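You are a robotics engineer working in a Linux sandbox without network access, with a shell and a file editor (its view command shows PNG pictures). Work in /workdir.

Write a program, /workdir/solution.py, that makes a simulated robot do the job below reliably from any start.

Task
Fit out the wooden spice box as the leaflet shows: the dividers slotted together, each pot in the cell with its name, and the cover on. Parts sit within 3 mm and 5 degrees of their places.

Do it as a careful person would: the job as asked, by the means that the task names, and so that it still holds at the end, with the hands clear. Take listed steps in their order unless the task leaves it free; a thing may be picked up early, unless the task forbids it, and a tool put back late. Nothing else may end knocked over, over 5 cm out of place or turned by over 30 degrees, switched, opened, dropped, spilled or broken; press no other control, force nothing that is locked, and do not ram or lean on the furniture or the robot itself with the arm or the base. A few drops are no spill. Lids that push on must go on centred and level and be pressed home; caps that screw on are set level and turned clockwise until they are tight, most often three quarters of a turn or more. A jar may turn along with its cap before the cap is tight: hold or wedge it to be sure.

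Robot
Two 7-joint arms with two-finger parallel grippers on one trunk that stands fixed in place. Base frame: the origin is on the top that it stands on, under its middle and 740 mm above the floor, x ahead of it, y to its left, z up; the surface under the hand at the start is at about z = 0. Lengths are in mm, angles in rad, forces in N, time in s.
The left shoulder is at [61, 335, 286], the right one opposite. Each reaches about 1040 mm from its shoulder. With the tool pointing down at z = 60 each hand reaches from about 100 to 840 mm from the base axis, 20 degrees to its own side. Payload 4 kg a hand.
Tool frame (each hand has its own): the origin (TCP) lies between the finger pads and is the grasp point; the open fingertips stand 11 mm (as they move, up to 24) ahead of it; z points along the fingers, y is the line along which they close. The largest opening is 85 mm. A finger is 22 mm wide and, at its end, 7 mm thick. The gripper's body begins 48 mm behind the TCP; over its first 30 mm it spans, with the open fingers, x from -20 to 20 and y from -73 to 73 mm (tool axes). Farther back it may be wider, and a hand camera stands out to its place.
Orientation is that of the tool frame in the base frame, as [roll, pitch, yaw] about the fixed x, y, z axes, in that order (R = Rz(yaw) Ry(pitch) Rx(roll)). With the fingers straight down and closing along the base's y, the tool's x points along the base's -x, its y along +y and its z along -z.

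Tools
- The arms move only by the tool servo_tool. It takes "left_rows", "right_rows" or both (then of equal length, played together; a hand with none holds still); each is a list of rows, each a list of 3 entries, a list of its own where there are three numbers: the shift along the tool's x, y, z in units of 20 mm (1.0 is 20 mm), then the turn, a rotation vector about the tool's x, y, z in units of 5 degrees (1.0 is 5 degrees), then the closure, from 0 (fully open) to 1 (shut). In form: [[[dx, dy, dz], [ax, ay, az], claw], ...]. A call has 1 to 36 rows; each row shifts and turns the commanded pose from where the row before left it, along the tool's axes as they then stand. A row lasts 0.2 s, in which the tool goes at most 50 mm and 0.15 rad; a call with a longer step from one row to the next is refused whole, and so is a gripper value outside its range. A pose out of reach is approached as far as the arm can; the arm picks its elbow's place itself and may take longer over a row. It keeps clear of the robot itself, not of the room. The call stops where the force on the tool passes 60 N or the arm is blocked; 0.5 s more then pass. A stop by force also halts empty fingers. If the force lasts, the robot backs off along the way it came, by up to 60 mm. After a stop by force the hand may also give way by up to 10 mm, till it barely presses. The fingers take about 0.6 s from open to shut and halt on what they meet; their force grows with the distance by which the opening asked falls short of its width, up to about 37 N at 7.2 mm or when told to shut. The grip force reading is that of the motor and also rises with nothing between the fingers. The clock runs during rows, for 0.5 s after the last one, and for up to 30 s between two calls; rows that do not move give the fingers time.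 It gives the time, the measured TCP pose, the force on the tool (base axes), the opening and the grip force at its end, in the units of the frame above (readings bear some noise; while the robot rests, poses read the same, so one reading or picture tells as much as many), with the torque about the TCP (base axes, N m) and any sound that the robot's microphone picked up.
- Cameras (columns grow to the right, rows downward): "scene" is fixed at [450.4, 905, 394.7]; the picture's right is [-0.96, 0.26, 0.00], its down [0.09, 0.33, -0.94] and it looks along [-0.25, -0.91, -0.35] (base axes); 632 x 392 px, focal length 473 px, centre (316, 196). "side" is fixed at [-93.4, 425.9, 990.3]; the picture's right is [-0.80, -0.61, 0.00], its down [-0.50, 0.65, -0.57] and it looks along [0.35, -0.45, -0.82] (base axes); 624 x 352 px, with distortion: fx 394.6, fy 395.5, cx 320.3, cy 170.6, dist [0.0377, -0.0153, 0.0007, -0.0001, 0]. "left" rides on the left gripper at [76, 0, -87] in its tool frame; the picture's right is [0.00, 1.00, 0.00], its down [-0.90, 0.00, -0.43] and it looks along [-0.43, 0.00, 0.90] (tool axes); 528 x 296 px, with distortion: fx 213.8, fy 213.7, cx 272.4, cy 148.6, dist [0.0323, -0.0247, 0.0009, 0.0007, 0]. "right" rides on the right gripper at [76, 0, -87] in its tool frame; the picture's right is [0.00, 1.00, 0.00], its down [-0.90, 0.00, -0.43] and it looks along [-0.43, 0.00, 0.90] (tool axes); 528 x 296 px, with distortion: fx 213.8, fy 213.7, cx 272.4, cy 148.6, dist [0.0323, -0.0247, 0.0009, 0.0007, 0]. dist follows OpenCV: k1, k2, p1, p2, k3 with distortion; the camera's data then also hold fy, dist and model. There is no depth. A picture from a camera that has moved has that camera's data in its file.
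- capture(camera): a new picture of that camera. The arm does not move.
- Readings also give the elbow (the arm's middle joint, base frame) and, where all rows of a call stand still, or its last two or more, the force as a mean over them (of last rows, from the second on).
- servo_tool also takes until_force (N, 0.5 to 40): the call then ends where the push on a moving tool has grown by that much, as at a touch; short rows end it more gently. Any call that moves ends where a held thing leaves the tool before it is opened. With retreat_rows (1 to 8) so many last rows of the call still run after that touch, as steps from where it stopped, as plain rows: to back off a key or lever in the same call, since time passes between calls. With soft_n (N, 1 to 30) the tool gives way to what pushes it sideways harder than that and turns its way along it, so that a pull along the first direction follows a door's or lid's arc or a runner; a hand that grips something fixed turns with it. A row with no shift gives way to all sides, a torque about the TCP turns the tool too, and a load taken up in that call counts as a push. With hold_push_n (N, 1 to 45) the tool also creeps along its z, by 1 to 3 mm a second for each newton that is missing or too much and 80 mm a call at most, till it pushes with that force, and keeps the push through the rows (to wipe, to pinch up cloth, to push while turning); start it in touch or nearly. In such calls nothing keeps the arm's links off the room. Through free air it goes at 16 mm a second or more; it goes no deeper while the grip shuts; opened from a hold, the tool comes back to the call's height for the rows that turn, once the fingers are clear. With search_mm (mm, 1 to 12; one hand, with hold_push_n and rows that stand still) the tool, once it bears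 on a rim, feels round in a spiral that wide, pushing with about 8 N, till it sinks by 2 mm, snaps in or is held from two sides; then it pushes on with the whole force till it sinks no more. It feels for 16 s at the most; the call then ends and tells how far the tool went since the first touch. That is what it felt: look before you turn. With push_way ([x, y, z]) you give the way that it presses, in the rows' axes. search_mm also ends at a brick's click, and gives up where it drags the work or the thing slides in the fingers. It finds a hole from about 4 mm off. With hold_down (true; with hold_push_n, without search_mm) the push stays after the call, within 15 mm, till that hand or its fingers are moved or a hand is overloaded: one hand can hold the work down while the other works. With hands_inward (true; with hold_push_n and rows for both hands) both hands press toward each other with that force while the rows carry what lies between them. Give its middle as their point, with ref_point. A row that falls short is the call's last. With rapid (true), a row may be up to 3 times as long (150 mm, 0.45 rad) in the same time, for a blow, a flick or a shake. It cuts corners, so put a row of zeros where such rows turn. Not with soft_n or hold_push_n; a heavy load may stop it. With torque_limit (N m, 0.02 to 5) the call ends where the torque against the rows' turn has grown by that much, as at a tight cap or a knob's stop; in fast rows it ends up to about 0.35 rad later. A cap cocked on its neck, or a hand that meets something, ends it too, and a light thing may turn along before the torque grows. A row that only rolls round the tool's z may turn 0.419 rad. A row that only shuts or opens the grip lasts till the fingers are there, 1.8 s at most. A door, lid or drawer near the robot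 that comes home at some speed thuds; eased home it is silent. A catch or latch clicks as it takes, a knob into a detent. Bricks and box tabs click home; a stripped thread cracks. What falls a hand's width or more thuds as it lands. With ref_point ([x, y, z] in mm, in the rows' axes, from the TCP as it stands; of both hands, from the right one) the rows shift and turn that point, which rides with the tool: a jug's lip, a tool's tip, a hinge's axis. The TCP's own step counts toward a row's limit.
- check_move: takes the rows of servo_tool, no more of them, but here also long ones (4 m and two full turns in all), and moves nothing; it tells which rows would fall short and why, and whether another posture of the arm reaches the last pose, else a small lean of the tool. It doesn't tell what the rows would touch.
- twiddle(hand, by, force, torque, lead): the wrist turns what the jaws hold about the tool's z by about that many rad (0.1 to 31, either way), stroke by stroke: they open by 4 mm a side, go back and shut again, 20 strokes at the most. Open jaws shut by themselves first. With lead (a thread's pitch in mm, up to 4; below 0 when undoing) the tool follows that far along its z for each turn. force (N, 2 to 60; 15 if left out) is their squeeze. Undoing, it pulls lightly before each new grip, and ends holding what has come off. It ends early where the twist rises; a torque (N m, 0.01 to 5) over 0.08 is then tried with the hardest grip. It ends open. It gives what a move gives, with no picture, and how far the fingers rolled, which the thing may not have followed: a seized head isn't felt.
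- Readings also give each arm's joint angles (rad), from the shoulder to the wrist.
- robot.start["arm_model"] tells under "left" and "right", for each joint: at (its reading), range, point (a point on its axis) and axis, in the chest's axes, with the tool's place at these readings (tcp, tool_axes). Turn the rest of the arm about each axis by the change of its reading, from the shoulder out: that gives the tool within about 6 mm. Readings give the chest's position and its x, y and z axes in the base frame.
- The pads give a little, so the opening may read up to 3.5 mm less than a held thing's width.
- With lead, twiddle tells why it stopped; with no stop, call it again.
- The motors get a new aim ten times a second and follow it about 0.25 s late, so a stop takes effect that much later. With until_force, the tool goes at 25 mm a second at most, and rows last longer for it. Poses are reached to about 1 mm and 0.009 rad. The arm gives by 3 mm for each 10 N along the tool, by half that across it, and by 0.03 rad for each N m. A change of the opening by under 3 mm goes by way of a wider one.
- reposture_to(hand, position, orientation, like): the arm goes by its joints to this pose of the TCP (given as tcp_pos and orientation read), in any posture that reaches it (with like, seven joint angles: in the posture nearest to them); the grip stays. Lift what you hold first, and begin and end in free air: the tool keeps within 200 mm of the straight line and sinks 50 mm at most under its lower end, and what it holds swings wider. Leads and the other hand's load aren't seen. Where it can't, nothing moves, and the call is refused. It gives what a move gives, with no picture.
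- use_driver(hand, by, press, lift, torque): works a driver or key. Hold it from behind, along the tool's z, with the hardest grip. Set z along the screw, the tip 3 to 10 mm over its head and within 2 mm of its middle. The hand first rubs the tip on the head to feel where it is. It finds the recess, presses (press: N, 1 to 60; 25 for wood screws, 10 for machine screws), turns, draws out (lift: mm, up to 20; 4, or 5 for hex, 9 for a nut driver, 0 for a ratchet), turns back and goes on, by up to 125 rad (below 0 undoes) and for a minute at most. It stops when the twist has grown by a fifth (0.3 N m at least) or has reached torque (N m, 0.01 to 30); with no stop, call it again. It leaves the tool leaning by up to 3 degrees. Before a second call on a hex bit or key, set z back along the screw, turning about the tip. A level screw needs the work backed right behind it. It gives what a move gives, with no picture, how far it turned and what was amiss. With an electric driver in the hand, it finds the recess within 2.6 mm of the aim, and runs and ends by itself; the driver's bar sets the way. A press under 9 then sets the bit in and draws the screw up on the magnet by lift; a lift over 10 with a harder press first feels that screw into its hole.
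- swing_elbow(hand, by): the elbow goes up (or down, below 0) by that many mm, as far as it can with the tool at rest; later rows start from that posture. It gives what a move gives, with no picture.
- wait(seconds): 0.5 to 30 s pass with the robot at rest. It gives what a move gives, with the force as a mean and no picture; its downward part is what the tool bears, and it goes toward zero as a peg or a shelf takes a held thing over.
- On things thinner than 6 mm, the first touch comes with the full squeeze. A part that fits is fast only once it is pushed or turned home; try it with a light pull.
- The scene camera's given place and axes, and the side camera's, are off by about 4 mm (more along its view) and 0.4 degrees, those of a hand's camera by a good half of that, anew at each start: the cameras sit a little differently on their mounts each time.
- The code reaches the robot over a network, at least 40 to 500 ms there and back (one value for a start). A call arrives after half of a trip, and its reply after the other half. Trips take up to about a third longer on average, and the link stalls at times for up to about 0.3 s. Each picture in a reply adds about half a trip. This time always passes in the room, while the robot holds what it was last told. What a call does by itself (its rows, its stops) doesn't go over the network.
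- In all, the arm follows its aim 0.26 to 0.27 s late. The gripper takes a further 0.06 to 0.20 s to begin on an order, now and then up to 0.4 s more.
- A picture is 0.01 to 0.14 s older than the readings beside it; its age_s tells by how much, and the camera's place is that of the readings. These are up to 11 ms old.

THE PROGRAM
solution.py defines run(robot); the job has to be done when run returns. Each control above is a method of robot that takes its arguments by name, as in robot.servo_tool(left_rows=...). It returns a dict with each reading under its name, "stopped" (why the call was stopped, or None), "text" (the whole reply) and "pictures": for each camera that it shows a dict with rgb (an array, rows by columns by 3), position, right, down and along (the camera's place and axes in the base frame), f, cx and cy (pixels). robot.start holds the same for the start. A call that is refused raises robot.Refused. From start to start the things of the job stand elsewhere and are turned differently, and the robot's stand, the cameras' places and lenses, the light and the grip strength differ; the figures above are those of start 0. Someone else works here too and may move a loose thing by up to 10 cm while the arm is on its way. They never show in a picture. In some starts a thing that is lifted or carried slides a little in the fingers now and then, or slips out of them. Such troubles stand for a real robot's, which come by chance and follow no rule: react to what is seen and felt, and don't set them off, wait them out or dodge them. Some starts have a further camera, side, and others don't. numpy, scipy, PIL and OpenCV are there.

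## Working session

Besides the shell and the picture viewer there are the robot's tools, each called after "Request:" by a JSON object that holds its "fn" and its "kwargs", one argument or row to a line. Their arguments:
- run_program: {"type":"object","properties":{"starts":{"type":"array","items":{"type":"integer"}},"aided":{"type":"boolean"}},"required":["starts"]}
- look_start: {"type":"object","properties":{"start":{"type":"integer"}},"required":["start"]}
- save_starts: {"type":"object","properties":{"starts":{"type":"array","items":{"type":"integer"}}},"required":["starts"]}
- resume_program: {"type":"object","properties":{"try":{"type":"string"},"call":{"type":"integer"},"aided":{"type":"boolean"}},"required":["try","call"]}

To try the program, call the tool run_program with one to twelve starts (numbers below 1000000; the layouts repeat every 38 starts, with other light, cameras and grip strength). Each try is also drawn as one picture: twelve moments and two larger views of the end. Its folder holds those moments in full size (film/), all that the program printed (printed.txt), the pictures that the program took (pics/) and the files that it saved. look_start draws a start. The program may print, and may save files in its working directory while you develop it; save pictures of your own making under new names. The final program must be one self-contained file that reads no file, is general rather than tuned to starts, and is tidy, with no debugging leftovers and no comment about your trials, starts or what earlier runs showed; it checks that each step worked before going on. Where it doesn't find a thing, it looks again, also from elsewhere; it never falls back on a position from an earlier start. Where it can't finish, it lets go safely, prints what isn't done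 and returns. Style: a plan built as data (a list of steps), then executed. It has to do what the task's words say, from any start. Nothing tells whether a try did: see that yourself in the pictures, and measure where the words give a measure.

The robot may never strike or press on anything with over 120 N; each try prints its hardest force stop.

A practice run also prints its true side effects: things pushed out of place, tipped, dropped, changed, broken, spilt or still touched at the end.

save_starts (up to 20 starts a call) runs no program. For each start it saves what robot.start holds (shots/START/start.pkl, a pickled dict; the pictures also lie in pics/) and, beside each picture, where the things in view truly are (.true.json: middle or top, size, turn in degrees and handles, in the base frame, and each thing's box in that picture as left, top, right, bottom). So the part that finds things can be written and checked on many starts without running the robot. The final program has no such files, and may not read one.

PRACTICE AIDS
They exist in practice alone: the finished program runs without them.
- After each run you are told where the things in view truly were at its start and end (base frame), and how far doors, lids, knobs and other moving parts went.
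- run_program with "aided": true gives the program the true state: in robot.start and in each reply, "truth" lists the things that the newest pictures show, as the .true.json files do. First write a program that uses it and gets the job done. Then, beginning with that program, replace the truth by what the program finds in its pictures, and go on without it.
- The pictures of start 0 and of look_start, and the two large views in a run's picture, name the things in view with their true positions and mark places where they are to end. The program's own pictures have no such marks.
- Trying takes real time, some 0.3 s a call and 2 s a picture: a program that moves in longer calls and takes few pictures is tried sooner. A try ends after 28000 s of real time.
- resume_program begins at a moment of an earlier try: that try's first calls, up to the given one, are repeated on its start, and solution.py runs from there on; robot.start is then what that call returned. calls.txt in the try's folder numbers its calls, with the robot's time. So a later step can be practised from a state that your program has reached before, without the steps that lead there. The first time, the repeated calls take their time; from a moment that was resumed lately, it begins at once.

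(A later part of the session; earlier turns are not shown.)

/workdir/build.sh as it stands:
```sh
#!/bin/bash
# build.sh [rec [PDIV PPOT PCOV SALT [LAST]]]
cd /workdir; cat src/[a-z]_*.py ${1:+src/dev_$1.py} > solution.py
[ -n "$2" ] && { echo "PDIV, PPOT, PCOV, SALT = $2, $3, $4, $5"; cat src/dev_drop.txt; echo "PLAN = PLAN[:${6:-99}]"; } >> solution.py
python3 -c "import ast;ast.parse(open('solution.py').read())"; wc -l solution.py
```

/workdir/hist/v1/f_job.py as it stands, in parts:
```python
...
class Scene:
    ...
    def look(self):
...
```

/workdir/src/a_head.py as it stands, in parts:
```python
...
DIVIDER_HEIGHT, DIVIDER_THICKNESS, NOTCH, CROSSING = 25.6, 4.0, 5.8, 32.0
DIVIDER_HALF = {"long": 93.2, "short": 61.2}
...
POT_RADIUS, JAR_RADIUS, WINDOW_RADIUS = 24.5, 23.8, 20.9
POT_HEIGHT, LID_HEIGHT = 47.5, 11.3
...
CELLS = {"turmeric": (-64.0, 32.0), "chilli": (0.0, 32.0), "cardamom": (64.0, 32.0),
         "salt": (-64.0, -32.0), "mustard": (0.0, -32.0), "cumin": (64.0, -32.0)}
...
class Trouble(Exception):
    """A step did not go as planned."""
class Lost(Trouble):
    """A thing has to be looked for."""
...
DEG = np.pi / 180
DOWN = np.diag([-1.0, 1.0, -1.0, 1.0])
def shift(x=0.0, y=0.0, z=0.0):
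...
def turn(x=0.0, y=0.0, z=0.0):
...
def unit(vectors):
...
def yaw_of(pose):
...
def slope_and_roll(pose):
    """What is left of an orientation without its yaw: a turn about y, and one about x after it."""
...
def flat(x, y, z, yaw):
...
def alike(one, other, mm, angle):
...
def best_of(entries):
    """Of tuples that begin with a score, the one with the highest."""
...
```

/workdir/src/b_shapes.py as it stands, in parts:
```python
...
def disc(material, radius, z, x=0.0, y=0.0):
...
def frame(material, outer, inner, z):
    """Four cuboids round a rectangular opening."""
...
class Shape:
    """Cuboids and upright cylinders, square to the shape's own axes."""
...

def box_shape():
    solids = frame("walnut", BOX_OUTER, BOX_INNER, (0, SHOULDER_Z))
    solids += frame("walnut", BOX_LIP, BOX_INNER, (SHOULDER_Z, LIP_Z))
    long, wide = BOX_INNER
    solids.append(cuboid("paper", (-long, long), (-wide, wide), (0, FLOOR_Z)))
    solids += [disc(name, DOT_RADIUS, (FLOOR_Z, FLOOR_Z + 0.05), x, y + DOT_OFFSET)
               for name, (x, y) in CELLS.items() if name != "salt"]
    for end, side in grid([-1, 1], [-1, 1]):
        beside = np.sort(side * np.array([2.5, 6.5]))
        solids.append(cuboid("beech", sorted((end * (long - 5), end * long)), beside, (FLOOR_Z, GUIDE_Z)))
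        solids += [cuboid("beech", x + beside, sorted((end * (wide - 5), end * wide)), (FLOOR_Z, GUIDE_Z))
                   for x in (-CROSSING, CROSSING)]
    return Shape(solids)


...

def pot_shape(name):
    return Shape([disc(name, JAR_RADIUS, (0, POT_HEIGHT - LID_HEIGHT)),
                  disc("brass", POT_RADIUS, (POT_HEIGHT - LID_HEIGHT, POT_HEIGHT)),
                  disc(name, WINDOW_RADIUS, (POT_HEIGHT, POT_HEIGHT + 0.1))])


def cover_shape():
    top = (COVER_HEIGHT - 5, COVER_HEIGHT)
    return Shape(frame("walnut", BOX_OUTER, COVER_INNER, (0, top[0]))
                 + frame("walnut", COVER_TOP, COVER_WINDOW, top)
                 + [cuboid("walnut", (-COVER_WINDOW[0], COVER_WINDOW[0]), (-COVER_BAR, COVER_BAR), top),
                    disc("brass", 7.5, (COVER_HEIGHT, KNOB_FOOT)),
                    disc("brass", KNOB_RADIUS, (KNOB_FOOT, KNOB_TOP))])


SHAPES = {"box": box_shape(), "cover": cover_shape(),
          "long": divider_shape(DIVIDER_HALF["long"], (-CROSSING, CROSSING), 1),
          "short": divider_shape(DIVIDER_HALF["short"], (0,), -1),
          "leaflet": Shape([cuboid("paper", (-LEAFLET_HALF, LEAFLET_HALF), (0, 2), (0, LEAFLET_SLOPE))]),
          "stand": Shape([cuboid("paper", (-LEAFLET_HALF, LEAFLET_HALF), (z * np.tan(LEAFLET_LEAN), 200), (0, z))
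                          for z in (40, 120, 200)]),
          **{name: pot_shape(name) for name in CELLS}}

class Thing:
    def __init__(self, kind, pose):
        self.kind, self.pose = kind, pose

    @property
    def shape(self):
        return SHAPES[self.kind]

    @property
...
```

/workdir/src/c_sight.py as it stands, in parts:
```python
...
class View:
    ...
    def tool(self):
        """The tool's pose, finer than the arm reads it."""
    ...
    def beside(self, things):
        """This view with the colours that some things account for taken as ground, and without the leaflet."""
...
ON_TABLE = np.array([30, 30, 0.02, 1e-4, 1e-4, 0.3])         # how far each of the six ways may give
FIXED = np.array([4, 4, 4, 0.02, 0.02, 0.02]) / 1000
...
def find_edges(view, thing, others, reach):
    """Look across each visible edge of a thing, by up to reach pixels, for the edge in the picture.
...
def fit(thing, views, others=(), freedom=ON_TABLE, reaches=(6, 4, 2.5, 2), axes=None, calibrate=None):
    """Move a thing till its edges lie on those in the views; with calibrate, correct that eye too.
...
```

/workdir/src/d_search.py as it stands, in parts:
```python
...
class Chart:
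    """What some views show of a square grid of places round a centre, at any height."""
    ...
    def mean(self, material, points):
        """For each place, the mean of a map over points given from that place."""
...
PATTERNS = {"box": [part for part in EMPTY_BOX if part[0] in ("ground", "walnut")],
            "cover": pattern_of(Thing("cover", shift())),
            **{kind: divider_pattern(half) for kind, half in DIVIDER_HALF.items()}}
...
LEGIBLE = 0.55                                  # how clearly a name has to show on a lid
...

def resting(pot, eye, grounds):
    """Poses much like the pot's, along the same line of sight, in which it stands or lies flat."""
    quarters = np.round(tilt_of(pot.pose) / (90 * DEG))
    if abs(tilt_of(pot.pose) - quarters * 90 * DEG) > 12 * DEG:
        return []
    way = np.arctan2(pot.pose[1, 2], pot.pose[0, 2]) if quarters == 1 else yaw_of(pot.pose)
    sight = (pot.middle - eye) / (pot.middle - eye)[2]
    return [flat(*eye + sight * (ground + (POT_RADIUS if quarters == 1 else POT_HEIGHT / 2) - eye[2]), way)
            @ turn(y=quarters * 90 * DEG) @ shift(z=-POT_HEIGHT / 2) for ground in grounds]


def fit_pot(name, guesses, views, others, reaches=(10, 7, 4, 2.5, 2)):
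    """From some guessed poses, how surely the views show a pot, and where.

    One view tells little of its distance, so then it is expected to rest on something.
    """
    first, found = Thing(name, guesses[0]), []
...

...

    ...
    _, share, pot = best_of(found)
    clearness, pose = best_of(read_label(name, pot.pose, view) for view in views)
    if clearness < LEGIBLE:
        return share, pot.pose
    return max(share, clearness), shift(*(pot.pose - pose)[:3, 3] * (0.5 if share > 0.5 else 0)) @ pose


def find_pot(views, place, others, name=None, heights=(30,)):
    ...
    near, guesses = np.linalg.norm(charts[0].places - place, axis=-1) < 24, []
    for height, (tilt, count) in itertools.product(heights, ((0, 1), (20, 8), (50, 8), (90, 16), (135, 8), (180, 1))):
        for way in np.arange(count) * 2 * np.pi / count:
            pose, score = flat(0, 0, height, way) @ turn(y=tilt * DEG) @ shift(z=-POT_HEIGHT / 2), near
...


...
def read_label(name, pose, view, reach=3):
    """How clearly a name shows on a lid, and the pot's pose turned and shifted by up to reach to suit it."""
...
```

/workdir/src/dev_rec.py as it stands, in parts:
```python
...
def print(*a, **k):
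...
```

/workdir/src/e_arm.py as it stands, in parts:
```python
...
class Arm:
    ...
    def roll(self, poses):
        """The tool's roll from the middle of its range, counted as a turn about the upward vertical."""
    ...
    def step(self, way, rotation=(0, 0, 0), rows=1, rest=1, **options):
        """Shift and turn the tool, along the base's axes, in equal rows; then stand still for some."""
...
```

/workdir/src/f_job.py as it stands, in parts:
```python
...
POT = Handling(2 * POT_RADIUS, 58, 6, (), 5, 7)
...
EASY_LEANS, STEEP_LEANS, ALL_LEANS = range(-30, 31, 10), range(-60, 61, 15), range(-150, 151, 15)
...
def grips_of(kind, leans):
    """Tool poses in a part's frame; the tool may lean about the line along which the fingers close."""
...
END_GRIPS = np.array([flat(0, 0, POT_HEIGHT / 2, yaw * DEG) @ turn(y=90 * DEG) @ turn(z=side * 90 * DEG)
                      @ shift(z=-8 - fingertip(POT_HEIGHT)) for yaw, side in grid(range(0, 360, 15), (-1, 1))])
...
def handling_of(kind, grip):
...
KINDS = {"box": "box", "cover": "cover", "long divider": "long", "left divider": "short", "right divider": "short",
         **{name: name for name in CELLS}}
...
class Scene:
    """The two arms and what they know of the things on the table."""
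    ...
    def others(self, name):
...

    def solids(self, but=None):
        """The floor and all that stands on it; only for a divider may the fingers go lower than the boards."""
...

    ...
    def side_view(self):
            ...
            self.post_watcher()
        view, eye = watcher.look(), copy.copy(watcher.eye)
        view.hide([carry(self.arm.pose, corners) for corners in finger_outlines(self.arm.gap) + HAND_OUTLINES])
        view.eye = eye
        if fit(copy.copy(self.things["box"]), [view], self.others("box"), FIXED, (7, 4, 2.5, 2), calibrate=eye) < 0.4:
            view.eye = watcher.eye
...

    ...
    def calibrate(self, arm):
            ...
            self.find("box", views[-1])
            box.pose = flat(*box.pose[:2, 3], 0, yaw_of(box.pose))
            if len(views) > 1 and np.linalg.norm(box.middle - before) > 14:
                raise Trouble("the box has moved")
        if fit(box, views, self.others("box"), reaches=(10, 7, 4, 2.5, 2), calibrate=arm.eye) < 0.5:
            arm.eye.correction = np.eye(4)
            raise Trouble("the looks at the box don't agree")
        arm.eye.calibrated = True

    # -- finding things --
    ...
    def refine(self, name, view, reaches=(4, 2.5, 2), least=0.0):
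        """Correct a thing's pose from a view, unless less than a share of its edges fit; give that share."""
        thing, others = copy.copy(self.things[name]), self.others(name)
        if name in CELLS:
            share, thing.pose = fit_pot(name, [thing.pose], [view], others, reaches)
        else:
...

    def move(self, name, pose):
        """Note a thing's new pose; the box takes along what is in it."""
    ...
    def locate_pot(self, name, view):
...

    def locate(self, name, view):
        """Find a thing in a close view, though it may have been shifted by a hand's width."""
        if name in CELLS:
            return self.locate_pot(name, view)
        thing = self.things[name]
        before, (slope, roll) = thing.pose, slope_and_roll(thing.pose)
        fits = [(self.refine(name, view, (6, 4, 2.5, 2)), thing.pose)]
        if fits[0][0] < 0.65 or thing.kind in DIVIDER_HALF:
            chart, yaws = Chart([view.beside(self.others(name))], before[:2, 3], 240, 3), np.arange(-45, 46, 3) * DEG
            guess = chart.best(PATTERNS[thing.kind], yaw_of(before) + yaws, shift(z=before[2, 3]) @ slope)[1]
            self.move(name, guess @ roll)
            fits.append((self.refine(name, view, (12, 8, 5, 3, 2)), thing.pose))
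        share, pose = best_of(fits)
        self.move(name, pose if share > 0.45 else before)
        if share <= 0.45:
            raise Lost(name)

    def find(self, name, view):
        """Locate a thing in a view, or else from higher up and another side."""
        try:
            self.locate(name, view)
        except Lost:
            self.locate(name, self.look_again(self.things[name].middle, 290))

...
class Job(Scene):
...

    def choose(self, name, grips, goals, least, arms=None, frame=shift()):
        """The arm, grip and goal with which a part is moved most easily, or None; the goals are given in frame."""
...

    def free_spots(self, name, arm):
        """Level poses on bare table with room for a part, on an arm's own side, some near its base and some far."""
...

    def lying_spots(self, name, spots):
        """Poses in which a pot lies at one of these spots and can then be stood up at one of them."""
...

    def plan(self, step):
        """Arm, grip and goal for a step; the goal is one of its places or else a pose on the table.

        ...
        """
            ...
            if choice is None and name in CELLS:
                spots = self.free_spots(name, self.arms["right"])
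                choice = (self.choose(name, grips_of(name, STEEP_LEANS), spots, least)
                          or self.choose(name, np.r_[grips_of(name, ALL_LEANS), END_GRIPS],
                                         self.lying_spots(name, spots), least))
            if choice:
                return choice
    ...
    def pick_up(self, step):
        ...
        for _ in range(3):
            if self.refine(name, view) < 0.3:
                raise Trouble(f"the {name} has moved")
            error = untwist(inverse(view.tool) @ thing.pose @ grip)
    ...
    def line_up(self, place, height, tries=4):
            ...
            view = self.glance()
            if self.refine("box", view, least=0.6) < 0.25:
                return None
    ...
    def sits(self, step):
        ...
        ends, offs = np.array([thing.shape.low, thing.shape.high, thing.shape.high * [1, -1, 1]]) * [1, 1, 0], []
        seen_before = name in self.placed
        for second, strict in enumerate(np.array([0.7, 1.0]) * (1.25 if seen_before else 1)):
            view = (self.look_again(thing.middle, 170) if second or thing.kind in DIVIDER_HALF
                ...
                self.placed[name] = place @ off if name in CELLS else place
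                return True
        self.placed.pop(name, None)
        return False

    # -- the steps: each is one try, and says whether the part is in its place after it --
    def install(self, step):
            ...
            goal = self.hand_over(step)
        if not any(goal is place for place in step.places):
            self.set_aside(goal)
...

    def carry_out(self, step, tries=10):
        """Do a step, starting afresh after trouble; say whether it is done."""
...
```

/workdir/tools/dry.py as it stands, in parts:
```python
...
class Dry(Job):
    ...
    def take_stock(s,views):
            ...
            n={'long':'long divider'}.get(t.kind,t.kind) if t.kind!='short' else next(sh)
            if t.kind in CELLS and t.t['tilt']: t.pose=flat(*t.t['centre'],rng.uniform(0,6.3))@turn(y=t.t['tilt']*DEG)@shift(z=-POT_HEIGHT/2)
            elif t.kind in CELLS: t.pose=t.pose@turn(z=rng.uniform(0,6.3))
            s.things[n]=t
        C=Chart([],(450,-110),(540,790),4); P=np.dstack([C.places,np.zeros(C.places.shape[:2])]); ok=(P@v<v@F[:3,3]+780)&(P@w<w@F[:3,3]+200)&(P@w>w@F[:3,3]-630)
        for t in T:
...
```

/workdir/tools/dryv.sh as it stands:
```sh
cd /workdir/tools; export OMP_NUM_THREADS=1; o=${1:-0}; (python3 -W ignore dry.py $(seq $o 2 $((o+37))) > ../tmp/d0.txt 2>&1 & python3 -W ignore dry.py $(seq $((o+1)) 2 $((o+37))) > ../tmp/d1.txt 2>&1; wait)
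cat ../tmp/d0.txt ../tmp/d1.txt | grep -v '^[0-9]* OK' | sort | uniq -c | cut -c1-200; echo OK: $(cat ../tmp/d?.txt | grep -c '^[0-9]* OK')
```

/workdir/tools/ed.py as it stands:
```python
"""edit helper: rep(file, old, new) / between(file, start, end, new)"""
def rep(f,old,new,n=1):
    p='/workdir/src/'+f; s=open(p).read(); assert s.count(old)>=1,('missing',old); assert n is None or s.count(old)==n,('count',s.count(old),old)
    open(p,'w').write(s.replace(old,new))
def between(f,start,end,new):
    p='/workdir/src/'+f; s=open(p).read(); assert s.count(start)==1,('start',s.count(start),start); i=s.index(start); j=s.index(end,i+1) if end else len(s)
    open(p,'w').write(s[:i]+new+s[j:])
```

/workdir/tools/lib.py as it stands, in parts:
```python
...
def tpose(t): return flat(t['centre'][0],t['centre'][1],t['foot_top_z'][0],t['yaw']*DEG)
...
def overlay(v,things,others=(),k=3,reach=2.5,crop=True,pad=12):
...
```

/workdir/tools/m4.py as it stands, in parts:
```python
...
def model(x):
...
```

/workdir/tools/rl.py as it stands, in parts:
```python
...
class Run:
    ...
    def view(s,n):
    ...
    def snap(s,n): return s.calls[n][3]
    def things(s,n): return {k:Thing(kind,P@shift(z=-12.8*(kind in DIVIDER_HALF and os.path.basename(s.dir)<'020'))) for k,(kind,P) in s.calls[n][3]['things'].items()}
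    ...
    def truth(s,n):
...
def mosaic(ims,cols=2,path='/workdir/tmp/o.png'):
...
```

View /workdir/tmp/o.png

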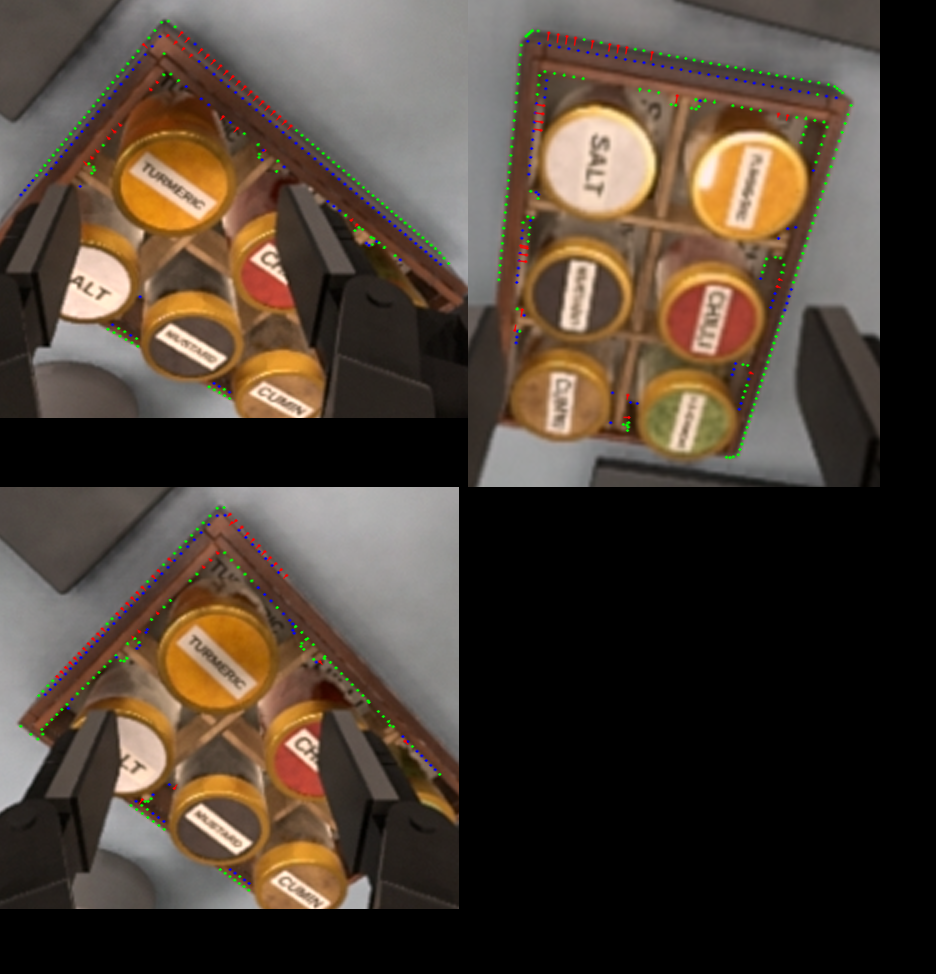

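```bash
cd /workdir/tools; cat > p1.py <<'E'
from ed import *
rep('b_shapes.py','''def box_shape():
    solids = frame(''','''def pot_solids(name, x=0.0, y=0.0, z=0.0):
    neck, top = z + POT_HEIGHT - LID_HEIGHT, z + POT_HEIGHT
    return [disc(name, JAR_RADIUS, (z, neck), x, y), disc("brass", POT_RADIUS, (neck, top), x, y),
            disc(name, WINDOW_RADIUS, (top, top + 0.1), x, y)]


def box_solids():
    solids = frame(''')
rep('b_shapes.py','''                   for x in (-CROSSING, CROSSING)]
    return Shape(solids)
''','''                   for x in (-CROSSING, CROSSING)]
    return solids
''')
between('b_shapes.py','def pot_shape(name)','def cover_shape','')
rep('b_shapes.py','"box": box_shape()','"box": Shape(box_solids())')
rep('b_shapes.py','{name: pot_shape(name) for','{name: Shape(pot_solids(name)) for')
rep('b_shapes.py','''        self.kind, self.pose = kind, pose

    @property
    def shape(self):
        return SHAPES[self.kind]
''','''        self.kind, self.pose, self.shape = kind, pose, SHAPES[kind]
''')
rep('f_job.py','''    def solids(self, but=None):''','''    def model(self, name):
        """A copy of a thing that may be fitted to pictures, and the other things; the box comes with its pots."""
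        thing, pots = copy.copy(self.things[name]), [pot for pot in CELLS if name == "box" and pot in self.placed]
        if pots:
            thing.shape = Shape(sum((pot_solids(pot, *self.placed[pot][:3, 3]) for pot in pots), box_solids()))
        return thing, [self.things[other] for other in self.things if other != name and other not in pots]

    def solids(self, but=None):''')
rep('f_job.py','''        thing, others = copy.copy(self.things[name]), self.others(name)
        if name in CELLS:
            share, thing.pose = fit_pot''','''        thing, others = self.model(name)
        if name in CELLS:
            share, thing.pose = fit_pot''')
rep('f_job.py','''        if fit(box, views, self.others("box"), reaches=(10, 7, 4, 2.5, 2), calibrate=arm.eye) < 0.5:
            arm.eye.correction = np.eye(4)
            raise Trouble("the looks at the box don't agree")
        arm.eye.calibrated = True
''','''        box, others = self.model("box")
        if fit(box, views, others, reaches=(10, 7, 4, 2.5, 2), calibrate=arm.eye) < 0.5:
            arm.eye.correction = np.eye(4)
            raise Trouble("the looks at the box don't agree")
        self.move("box", box.pose)
        arm.eye.calibrated = True
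''')
rep('f_job.py','''            box.pose = flat(*box.pose[:2, 3], 0, yaw_of(box.pose))
''','''            self.move("box", flat(*box.pose[:2, 3], 0, yaw_of(box.pose)))
''')
rep('f_job.py','''        view, eye = watcher.look(), copy.copy(watcher.eye)
''','''        view, eye, (box, others) = watcher.look(), copy.copy(watcher.eye), self.model("box")
''')
rep('f_job.py','''        if fit(copy.copy(self.things["box"]), [view], self.others("box"), FIXED, (7, 4, 2.5, 2), calibrate=eye) < 0.4:''',
'''        if fit(box, [view], others, FIXED, (7, 4, 2.5, 2), calibrate=eye) < 0.4:''')
# resting keeps the roll
between('d_search.py','def resting(pot','def fit_pot','''def resting(pot, eye, grounds):
    """Poses much like the pot's, along the same line of sight, in which it stands or lies flat."""
    lying = abs(pot.pose[2, 2]) < 0.7
    axis = unit(pot.pose[:3, 2] * ([1, 1, 0] if lying else [0, 0, 1]))
    if axis @ pot.pose[:3, 2] < np.cos(12 * DEG):
        return []
    righted = turn(*Rotation.align_vectors([axis], [pot.pose[:3, 2]])[0].as_rotvec()) @ shift(*-pot.middle) @ pot.pose
    sight, height = (pot.middle - eye) / (pot.middle - eye)[2], POT_RADIUS if lying else POT_HEIGHT / 2
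    return [shift(*eye + sight * (ground + height - eye[2])) @ righted for ground in grounds]


''')
rep('d_search.py','''    clearness, pose = best_of(read_label(name, pot.pose, view) for view in views)
    if clearness < LEGIBLE:
        return share, pot.pose
    return max(share, clearness), shift(*(pot.pose - pose)[:3, 3] * (0.5 if share > 0.5 else 0)) @ pose
''','''    for fitted in (pot.pose, pot.pose @ shift(z=POT_HEIGHT) @ DOWN):            # glare may hide which end is the lid
        clearness, pose = best_of(read_label(name, fitted, view) for view in views)
        if clearness > LEGIBLE:
            return max(share, clearness), shift(*(fitted - pose)[:3, 3] * (0.5 if share > 0.5 else 0)) @ pose
    return share, pot.pose
''')
rep('d_search.py','''    for height, (tilt, count) in itertools.product(heights, ((0, 1), (20, 8), (50, 8), (90, 16), (135, 8), (180, 1))):
''','''    tilts = {0: 1, 20: 8, 50: 8, 90: 16, **({135: 8, 180: 1} if name else {})}  # each with so many bearings
    for height, (tilt, count) in itertools.product(heights, tilts.items()):
''')
# the hand never swings far next to a part
rep('f_job.py','''            if self.refine(name, view) < 0.3:
''','''            if self.refine(name, view) < 0.3 or not alike(self.tried, thing.pose @ grip, 12, 12 * DEG):
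''')
# laying pots
between('f_job.py','    def choose(self, name, grips','    def free_spots','''    def choose(self, name, grips, goals, least, arms=None, frame=shift(), rolling=False):
        """The arm, grip and goal with which a part is moved most easily, or None.

        The goals are given in frame. With rolling, each is turned about the part's own axis to suit the grip.
        """
        picks, handling, options = self.things[name].pose @ grips, handling_of(KINDS[name], grips[0]), []
        rolls = np.array([turn(z=-np.arctan2(grip[1, 2], grip[0, 2]) * rolling) for grip in grips])
        for arm in arms or self.arms.values():
            costs = self.costs(arm, name, picks, handling, least) + 1.0 * (not arm.eye.calibrated)
            costs += 0.3 * np.abs(arm.roll(picks) - arm.roll(arm.pose)) if arm is self.arm else 1.5
            costs += 1.5 * np.abs(grips[:, 1, 1]) * (name == "cover") + 2 * (name in CELLS and arm.side == "left")
            good = np.argsort(costs)[:min(np.isfinite(costs).sum(), 50)]
            for goal in goals if len(good) else ():
                total = costs[good] + self.costs(arm, name, frame @ goal @ rolls[good] @ grips[good], handling)
                best = good[total.argmin()]
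                options.append((-total.min(), arm, grips[best], goal @ rolls[best]))
        best = best_of(options or [(-np.inf,)])
        return best[1:] if np.isfinite(best[0]) else None

''')
between('f_job.py','    def lying_spots','    def plan(self, step)','''    def choose_table(self, name, least):
        """How a pot gets nearer to going in: it is stood up, or laid so that it can be, or else laid anyhow."""
        arm, steep = self.arms["right"], grips_of(name, STEEP_LEANS)
        spots = self.free_spots(name, arm)
        choice = self.choose(name, steep, spots, least)
        if choice or not spots:
            return choice
        lying = np.array(spots) @ shift(z=POT_RADIUS) @ turn(y=90 * DEG) @ shift(z=-POT_HEIGHT / 2)
        steep, every = steep[np.abs(steep[:, 1, 1]) > 0.99], np.r_[grips_of(name, ALL_LEANS), END_GRIPS]
        standing = np.min([self.costs(arm, name, spot @ steep, POT) for spot in spots], 0)
        costs = np.array([(standing + self.costs(arm, name, pose @ steep, POT)).min() for pose in lying])
        choice = self.choose(name, every, lying[costs < costs.min() + 3], least, rolling=True)
        return choice or self.choose(name, every, lying, least, rolling=True)

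''')
rep('f_job.py','''                spots = self.free_spots(name, self.arms["right"])
                choice = (self.choose(name, grips_of(name, STEEP_LEANS), spots, least)
                          or self.choose(name, np.r_[grips_of(name, ALL_LEANS), END_GRIPS],
                                         self.lying_spots(name, spots), least))
''','''                choice = self.choose_table(name, least)
''')
rep('f_job.py','any(goal is place for place in step.places)','any(np.allclose(goal, place) for place in step.places)')
rep('f_job.py','''        seen_before = name in self.placed
''','''        seen_before = self.placed.pop(name, None) is not None
''')
rep('f_job.py','''                return True
        self.placed.pop(name, None)
        return False
''','''                return True
        return False
''')
s=open('dry.py').read()
s=s.replace("@turn(y=t.t['tilt']*DEG)@shift(z=-POT_HEIGHT/2)","@turn(y=t.t['tilt']*DEG)@shift(z=-POT_HEIGHT/2)@turn(z=rng.uniform(0,6.3))")
s=s.replace("            s.things[n]=t\n","""            if t.kind in CELLS and not t.t['tilt'] and rng.uniform()<float(os.environ.get('INV',0)): t.pose=t.pose@shift(z=POT_HEIGHT)@DOWN
            if t.kind in CELLS and not t.t['tilt'] and rng.uniform()<float(os.environ.get('LAY',0)): t.pose=t.pose@shift(z=POT_RADIUS)@turn(y=90*DEG)@shift(z=-POT_HEIGHT/2)@turn(z=rng.uniform(0,6.3))
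            s.things[n]=t
""")
open('dry.py','w').write(s)
E
python3 p1.py
cat > bx.py <<'E'
# box fit with and without its pots, against the truth
from rl import *
import sys,time
out=[]
for name in sys.argv[1:]:
    r=Run(name); rng=np.random.default_rng(0)
    for n in r.pics:
        sn=r.snap(n)
        pots=[p for p in sn['placed'] if p in CELLS]
        tb=[t for t in r.truth(n) if 'wooden' in t['name']]
        if len(pots)<3 or not tb or not any(w in('glance','sits','look_again') for w in sn['who']) : continue
        S=Scene.__new__(Scene); S.things=r.things(n); S.placed=sn['placed']; v=r.view(n)
        if 'cover' in S.placed or (sn['who'][-1]=='sits' and abs(S.things['cover'].pose[2,3]-30.7)<3): continue
        if sn['held']: S.things[sn['held']].pose=v.tool@sn['grip']
        T=tpose(tb[0]); row=[sn['held']=='cover']
        if np.linalg.norm(S.things['box'].pose[:2,3]-T[:2,3])>12: continue
        P=S.things['box'].pose@flat(*rng.normal(0,1,2),0,rng.normal(0,.005))
        for placed in ({},sn['placed']):
            S.placed=placed; th,oth=S.model('box'); th.pose=P; t0=time.process_time()
            sh=fit(th,[v],oth,ON_TABLE,(6,4,2.5,2)); row+=[sh,np.linalg.norm(th.pose[:2,3]-T[:2,3]),time.process_time()-t0]
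        out.append(row)
out=np.array(out)
for c in (0,1):
    o=out[out[:,0]==c]; print('cover' if c else 'pots',len(o))
    for k,l in ((1,'plain'),(4,'filled')): print('  ',l,'share',np.percentile(o[:,k],[0,5,50]),'err',np.percentile(o[:,k+1],[50,90,98,100]),'t %.2f'%o[:,k+2].mean())
E
export OMP_NUM_THREADS=1; python3 bx.py 019_start{1,12,14,20,3,30} > ../tmp/b0.txt 2>&1 & python3 bx.py 019_start{33,34,37,8} 020_start{2,7,11} > ../tmp/b1.txt 2>&1; wait; cat ../tmp/b?.txt
```

```text
pots 61
   plain share [0.   0.41 0.76] err [0.94 1.74 4.48 4.56] t 0.32
   filled share [0.   0.34 0.69] err [0.96 1.71 4.47 4.54] t 0.52
cover 30
   plain share [0.13 0.18 0.5 ] err [0.82 3.44 4.92 5.4 ] t 0.37
   filled share [0.39 0.44 0.57] err [0.7  1.   1.29 1.48] t 0.70
pots 120
   plain share [0.29 0.39 0.75] err [0.58 2.34 4.37 5.16] t 0.31
   filled share [0.28 0.35 0.68] err [0.6  1.07 3.86 5.16] t 0.52
cover 31
   plain share [0.2  0.26 0.49] err [1.03 2.71 5.62 8.81] t 0.42
   filled share [0.37 0.39 0.52] err [0.55 1.03 1.32 1.37] t 0.85
```

```bash
cd /workdir/tools; sed -i 's/^        out.append(row)/        out.append(row)\n        if row[5]>2.2 or row[4]<.38: print(name,n,sn["who"],sn["held"],len(pots),np.round(row[1:],2),"prior err %.1f"%np.linalg.norm(S.things["box"].pose[:2,3]-T[:2,3]))/' bx.py; export OMP_NUM_THREADS=1; python3 bx.py 019_start{1,12,14,20,3,30} > ../tmp/b0.txt 2>&1 & python3 bx.py 019_start{33,34,37,8} 020_start{2,7,11} > ../tmp/b1.txt 2>&1; wait; cat ../tmp/b?.txt
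```

```text
019_start12 265 ['put', 'set_aside', 'glance'] mustard 4 [0.   1.05 0.   0.   1.05 0.  ] prior err 1.3
019_start12 322 ['find', 'look_again', 'look_at'] None 5 [0.83 3.35 0.04 0.83 3.35 0.04] prior err 1.6
019_start30 201 ['set_in', 'line_up', 'glance'] salt 3 [0.41 4.56 0.2  0.36 4.54 0.3 ] prior err 0.8
019_start30 203 ['set_in', 'line_up', 'glance'] salt 3 [0.41 4.34 0.24 0.35 4.33 0.33] prior err 0.8
019_start30 205 ['set_in', 'line_up', 'glance'] salt 3 [0.39 4.51 0.2  0.34 4.5  0.32] prior err 0.8
019_start30 245 ['set_in', 'line_up', 'glance'] cumin 5 [0.38 3.73 0.2  0.29 3.72 0.32] prior err 0.8
019_start30 247 ['set_in', 'line_up', 'glance'] cumin 5 [0.41 3.4  0.22 0.32 3.39 0.33] prior err 0.8
pots 61
   plain share [0.   0.41 0.76] err [0.94 1.74 4.48 4.56] t 0.32
   filled share [0.   0.34 0.69] err [0.96 1.71 4.47 4.54] t 0.50
cover 30
   plain share [0.13 0.18 0.5 ] err [0.82 3.44 4.92 5.4 ] t 0.38
   filled share [0.39 0.44 0.57] err [0.7  1.   1.29 1.48] t 0.73
019_start37 285 ['set_in', 'line_up', 'glance'] cumin 5 [0.41 3.93 0.2  0.36 3.92 0.32] prior err 0.1
019_start8 321 ['set_in', 'line_up', 'glance'] cover 6 [0.23 1.21 0.44 0.37 0.98 0.71] prior err 0.6
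020_start7 390 ['set_in', 'line_up', 'glance'] salt 3 [0.32 5.16 0.19 0.28 5.16 0.24] prior err 0.4
020_start7 392 ['set_in', 'line_up', 'glance'] salt 3 [0.35 4.64 0.18 0.3  4.63 0.26] prior err 0.4
020_start7 394 ['set_in', 'line_up', 'glance'] salt 3 [0.33 5.04 0.18 0.32 2.76 0.24] prior err 0.4
020_start7 396 ['set_in', 'line_up', 'glance'] salt 3 [0.32 3.87 0.16 0.3  3.52 0.24] prior err 0.4
020_start11 376 ['set_in', 'line_up', 'glance'] cumin 5 [0.38 3.75 0.17 0.32 3.75 0.27] prior err 0.9
020_start11 378 ['set_in', 'line_up', 'glance'] cumin 5 [0.39 3.75 0.17 0.32 3.75 0.31] prior err 0.9
pots 120
   plain share [0.29 0.39 0.75] err [0.58 2.34 4.37 5.16] t 0.31
   filled share [0.28 0.35 0.68] err [0.6  1.07 3.86 5.16] t 0.52
cover 31
   plain share [0.2  0.26 0.49] err [1.03 2.71 5.62 8.81] t 0.43
   filled share [0.37 0.39 0.52] err [0.55 1.03 1.32 1.37] t 0.85
```

```bash
cd /workdir/tools; cat > q.py <<'E'
from rl import *
ims=[]
for name,n in (('020_start7',390),('020_start11',376),('019_start30',245),('021_start57',277)):
    r=Run(name); sn=r.snap(n); S=Scene.__new__(Scene); S.things=r.things(n); S.placed=sn['placed']; v=r.view(n)
    if sn['held']: S.things[sn['held']].pose=v.tool@sn['grip']
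    th,oth=S.model('box'); ims.append(overlay(v,[th],oth,k=2,reach=6,pad=10))
    P,A,m,w=find_edges(v,th,oth,2); print(name,n,len(m),np.mean((np.abs(m)<1)&(w>.06)), end=' ')
    for re in ((6,4,2.5,2),(4,2.5,2),(2.5,2)):
        t=copy.copy(th); print('%.2f %.1f'%(fit(t,[v],oth,ON_TABLE,re),np.linalg.norm(t.pose[:2,3]-th.pose[:2,3])),end=' | ')
    print()
mosaic(ims,2)
E
python3 q.py
```

```text
020_start7 390 286 0.4405594405594406 0.43 0.0 | 0.43 0.0 | 0.43 0.0 | 
020_start11 376 276 0.5760869565217391 0.24 3.0 | 0.55 0.1 | 0.57 0.1 | 
019_start30 245 281 0.4697508896797153 0.30 4.5 | 0.56 0.6 | 0.57 0.6 | 
021_start57 277 512 0.59765625 0.63 0.5 | 0.63 0.5 | 0.64 0.5 | 
```

View /workdir/tmp/o.png

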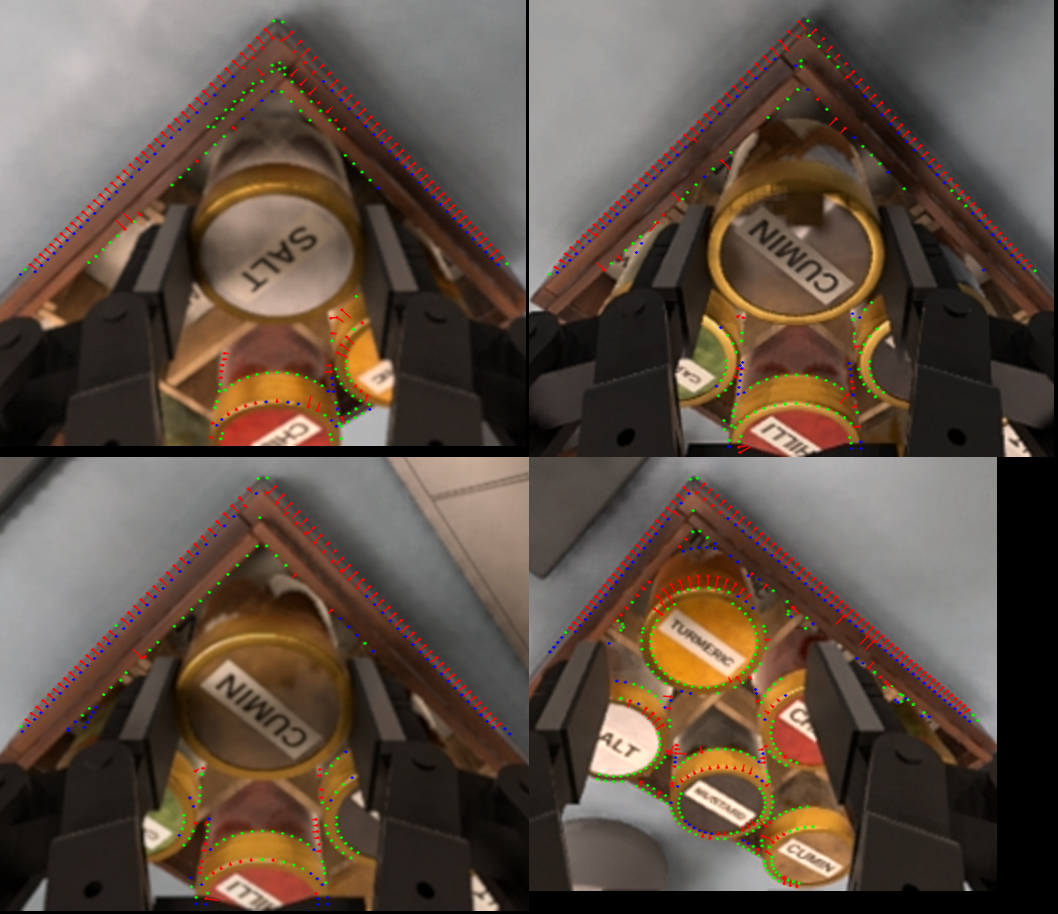

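```bash
cd /workdir/tools; cat > p1.py <<'E'
from ed import *
between('f_job.py','    def locate(self, name, view):','    def find(self','''    def locate(self, name, view):
        """Find a thing in a close view, though it may have been shifted by a hand's width."""
        if name in CELLS:
            return self.locate_pot(name, view)
        thing, fits = self.things[name], []
        before, (slope, roll) = thing.pose, slope_and_roll(thing.pose)

        def attempt(pose, reaches):
            self.move(name, pose)
            fits.append((self.refine(name, view, reaches), thing.pose))
            return fits[-1][0]

        if max(attempt(before, (3, 2)), attempt(before, (6, 4, 2.5, 2))) < 0.65 or thing.kind in DIVIDER_HALF:
            chart, yaws = Chart([view.beside(self.others(name))], before[:2, 3], 240, 3), np.arange(-45, 46, 3) * DEG
            guess = chart.best(PATTERNS[thing.kind], yaw_of(before) + yaws, shift(z=before[2, 3]) @ slope)[1]
            attempt(guess @ roll, (12, 8, 5, 3, 2))
        share, pose = best_of(fits)
        found = share > (0.35 if name == "box" and alike(before, pose, 4, 2 * DEG) else 0.45)
        self.move(name, pose if found else before)
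        if not found:
            raise Lost(name)

''')
rep('f_job.py','if self.refine("box", view, least=0.6) < 0.25:','if self.refine("box", view, (3, 2), least=0.6) < 0.25:')
E
python3 p1.py; cat > bx2.py <<'E'
# locate("box") on recorded pictures against the truth, from the recorded prior
from rl import *
import sys,time
out=[]
for name in sys.argv[1:]:
    r=Run(name); rng=np.random.default_rng(0)
    for n in r.pics:
        sn=r.snap(n); tb=[t for t in r.truth(n) if 'wooden' in t['name']]
        if not tb or not any(w in('approach','sits','line_up') for w in sn['who']) or 'side_view' in sn['who'] or 'look_again' in sn['who'] and 'find' in sn['who']: continue
        S=Scene.__new__(Scene); S.things=r.things(n); S.placed=sn['placed']; v=r.view(n)
        if sn['who'][-1]=='sits' and abs(S.things['cover'].pose[2,3]-30.7)<3: continue
        if sn['held']: S.things[sn['held']].pose=v.tool@sn['grip']
        T=tpose(tb[0]); e0=np.linalg.norm(S.things['box'].pose[:2,3]-T[:2,3]); lu='line_up' in sn['who']
        sh=-1
        if lu: sh=S.refine('box',v,(3,2),least=.6); ok=sh>.25
        else:
            try: S.locate('box',v); ok=1
            except Lost: ok=0
        e=np.linalg.norm(S.things['box'].pose[:2,3]-T[:2,3]); out.append((lu,ok,e,sh))
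        if not ok or e>1.9 or lu and sh<.33: print(name,n,sn['who'],sn['held'],len(S.placed),ok,'%.1f -> %.1f  %.2f'%(e0,e,sh))
out=np.array(out)
for lu in (0,1): o=out[out[:,0]==lu]; print(lu,len(o),o[:,1].mean(),np.percentile(o[:,2],[50,90,98,100]))
E
export OMP_NUM_THREADS=1; python3 bx2.py 019_start{1,12,14,20,3,30} > ../tmp/b0.txt 2>&1 & python3 bx2.py 019_start{33,34,37,8} 020_start{2,7,11} > ../tmp/b1.txt 2>&1; wait; cat ../tmp/b?.txt
```

```text
0 125 1.0 [0.88 1.44 1.63 1.68]
1 140 1.0 [0.84 1.39 1.62 1.72]
019_start34 257 ['set_in', 'line_up', 'glance'] cumin 8 True 2.3 -> 2.3  0.54
019_start34 259 ['set_in', 'line_up', 'glance'] cumin 8 True 2.3 -> 2.3  0.57
019_start34 264 ['carry_out', 'put', 'sits'] None 8 0 2.3 -> 2.3  -1.00
020_start7 396 ['set_in', 'line_up', 'glance'] salt 6 True 0.4 -> 2.2  0.62
0 169 0.9940828402366864 [0.61 0.99 1.38 2.29]
1 179 1.0 [0.66 1.14 1.38 2.29]
```

```bash
cd /workdir; ./build.sh rec; time bash tools/dryv.sh 0; time INV=0.15 LAY=0.3 bash tools/dryv.sh 38
```

```text
2106 solution.py
OK: 38
      1    seek cumin [ 222. -636.   -0.  -45.    0.] [(0, -12)]
      1    seek turmeric [  54.25 -684.     23.    -90.     90.  ] [(0, -22)]
OK: 38
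real	1m46.310s
user	3m27.643s
sys	0m0.480s

real	4m40.423s
user	8m56.855s
sys	0m0.522s
```

```bash
cd /workdir; cat tmp/d0.txt tmp/d1.txt | sed -E 's/long[^ ]* left[^ ]* righ[^ ]* //' | cut -c1-210 | awk '{n=gsub(/\*/,"*"); if(n>=5||/seek/) print}' | head -20
```

```text
42 OK turm:r/20 chil:r/3* chil:r/59 card:r/4* card:r/60 salt:r/59* salt:r/29* salt:r must:r cumi:r/30* cumi:r cove:r | 555s 231 calls 94 pics cpu 23
46 OK turm:r* turm:r/30* turm:r chil:r/45* chil:r/30* chil:r card:r salt:r must:r/10 cumi:r/59* cumi:r/30* cumi:r cove:r | 571s 242 calls 98 pics cpu 21
56 OK turm:r/45* turm:r/30* turm:r chil:r/36* chil:r card:r/3* card:r/29* card:r salt:r/30* salt:r must:r/30* must:r cumi:r/7 cove:r | 632s 263 calls 106 pics cpu 16
64 OK turm:r/60 chil:r/45* chil:r/30* chil:r card:r* card:r/30* card:r salt:r/30* salt:r must:l cumi:r cove:r | 592s 239 calls 98 pics cpu 17
70 OK turm:r chil:r card:r/45* card:r/30* card:r salt:r/44* salt:r/30* salt:r must:r/7* must:r/30* must:r/9 cumi:r/45* cumi:r/30* cumi:r/10 cove:l | 713s 281 calls 110 pics cpu 23
   seek turmeric [  54.25 -684.     23.    -90.     90.  ] [(0, -22)]
   seek cumin [ 222. -636.   -0.  -45.    0.] [(0, -12)]
41 OK turm:r* turm:r* turm:r* turm:r* turm:r/45* turm:r chil:l/9 card:r/9 salt:r/9 must:r cumi:r/45* cumi:r* cumi:r/44* cumi:r cove:r | 696s 282 calls 110 pics cpu 34
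43 OK turm:r/45* turm:r chil:r/10 card:r salt:r/4* salt:r/30* salt:r must:r/45* must:r/29* must:r cumi:r cove:r | 548s 236 calls 98 pics cpu 17
49 OK turm:r chil:r/4* chil:r/30* chil:r card:r/30* card:r salt:r must:r/30* must:r cumi:r/45* cumi:r/30* cumi:r cove:r | 601s 249 calls 102 pics cpu 15
55 OK turm:r/6* turm:r/30* turm:r/10 chil:r/12 card:r* card:r/30* card:r salt:r/30* salt:r/9 must:r cumi:r cove:l | 573s 238 calls 98 pics cpu 15
59 OK turm:r* turm:r/30* turm:r chil:r/6* chil:r/30* chil:r card:r/10 salt:r/45* salt:r/30* salt:r must:r/62 cumi:r/45* cumi:r cove:r | 638s 263 calls 106 pics cpu 21
61 OK turm:r chil:r card:r/7* card:r/30* card:r salt:r/16* salt:r/10 must:r* must:r/30* must:r/9 cumi:r/30* cumi:r cove:r | 607s 251 calls 102 pics cpu 22
65 OK turm:r chil:r/24* chil:r/30* chil:r card:r/7* card:r/30* card:r/10 salt:r/31* salt:r must:r/10 cumi:r/29 cove:l | 601s 241 calls 98 pics cpu 17
67 OK turm:r/45* turm:r/30* turm:r chil:r card:r* card:r/30* card:r salt:r/45* salt:r/30* salt:r must:r/9 cumi:r/31* cumi:r/29* cumi:r cove:r | 666s 277 calls 110 pics cpu 26
73 OK turm:r/45* turm:r/9 chil:r/45* chil:r/30* chil:r card:r salt:r/45* salt:r/30* salt:r must:r/21* must:r/30* must:r cumi:r/4* cumi:r/30* cumi:r cove:r | 720s 292 calls 114 pics cpu 23
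```

```bash
cd /workdir; sed -i 's/def carry_out(self, step, tries=10)/def carry_out(self, step, tries=15)/' src/f_job.py; cp -r src hist/v8; ./build.sh rec 0.45 0.3 0.5 1
```

```text
2131 solution.py
```

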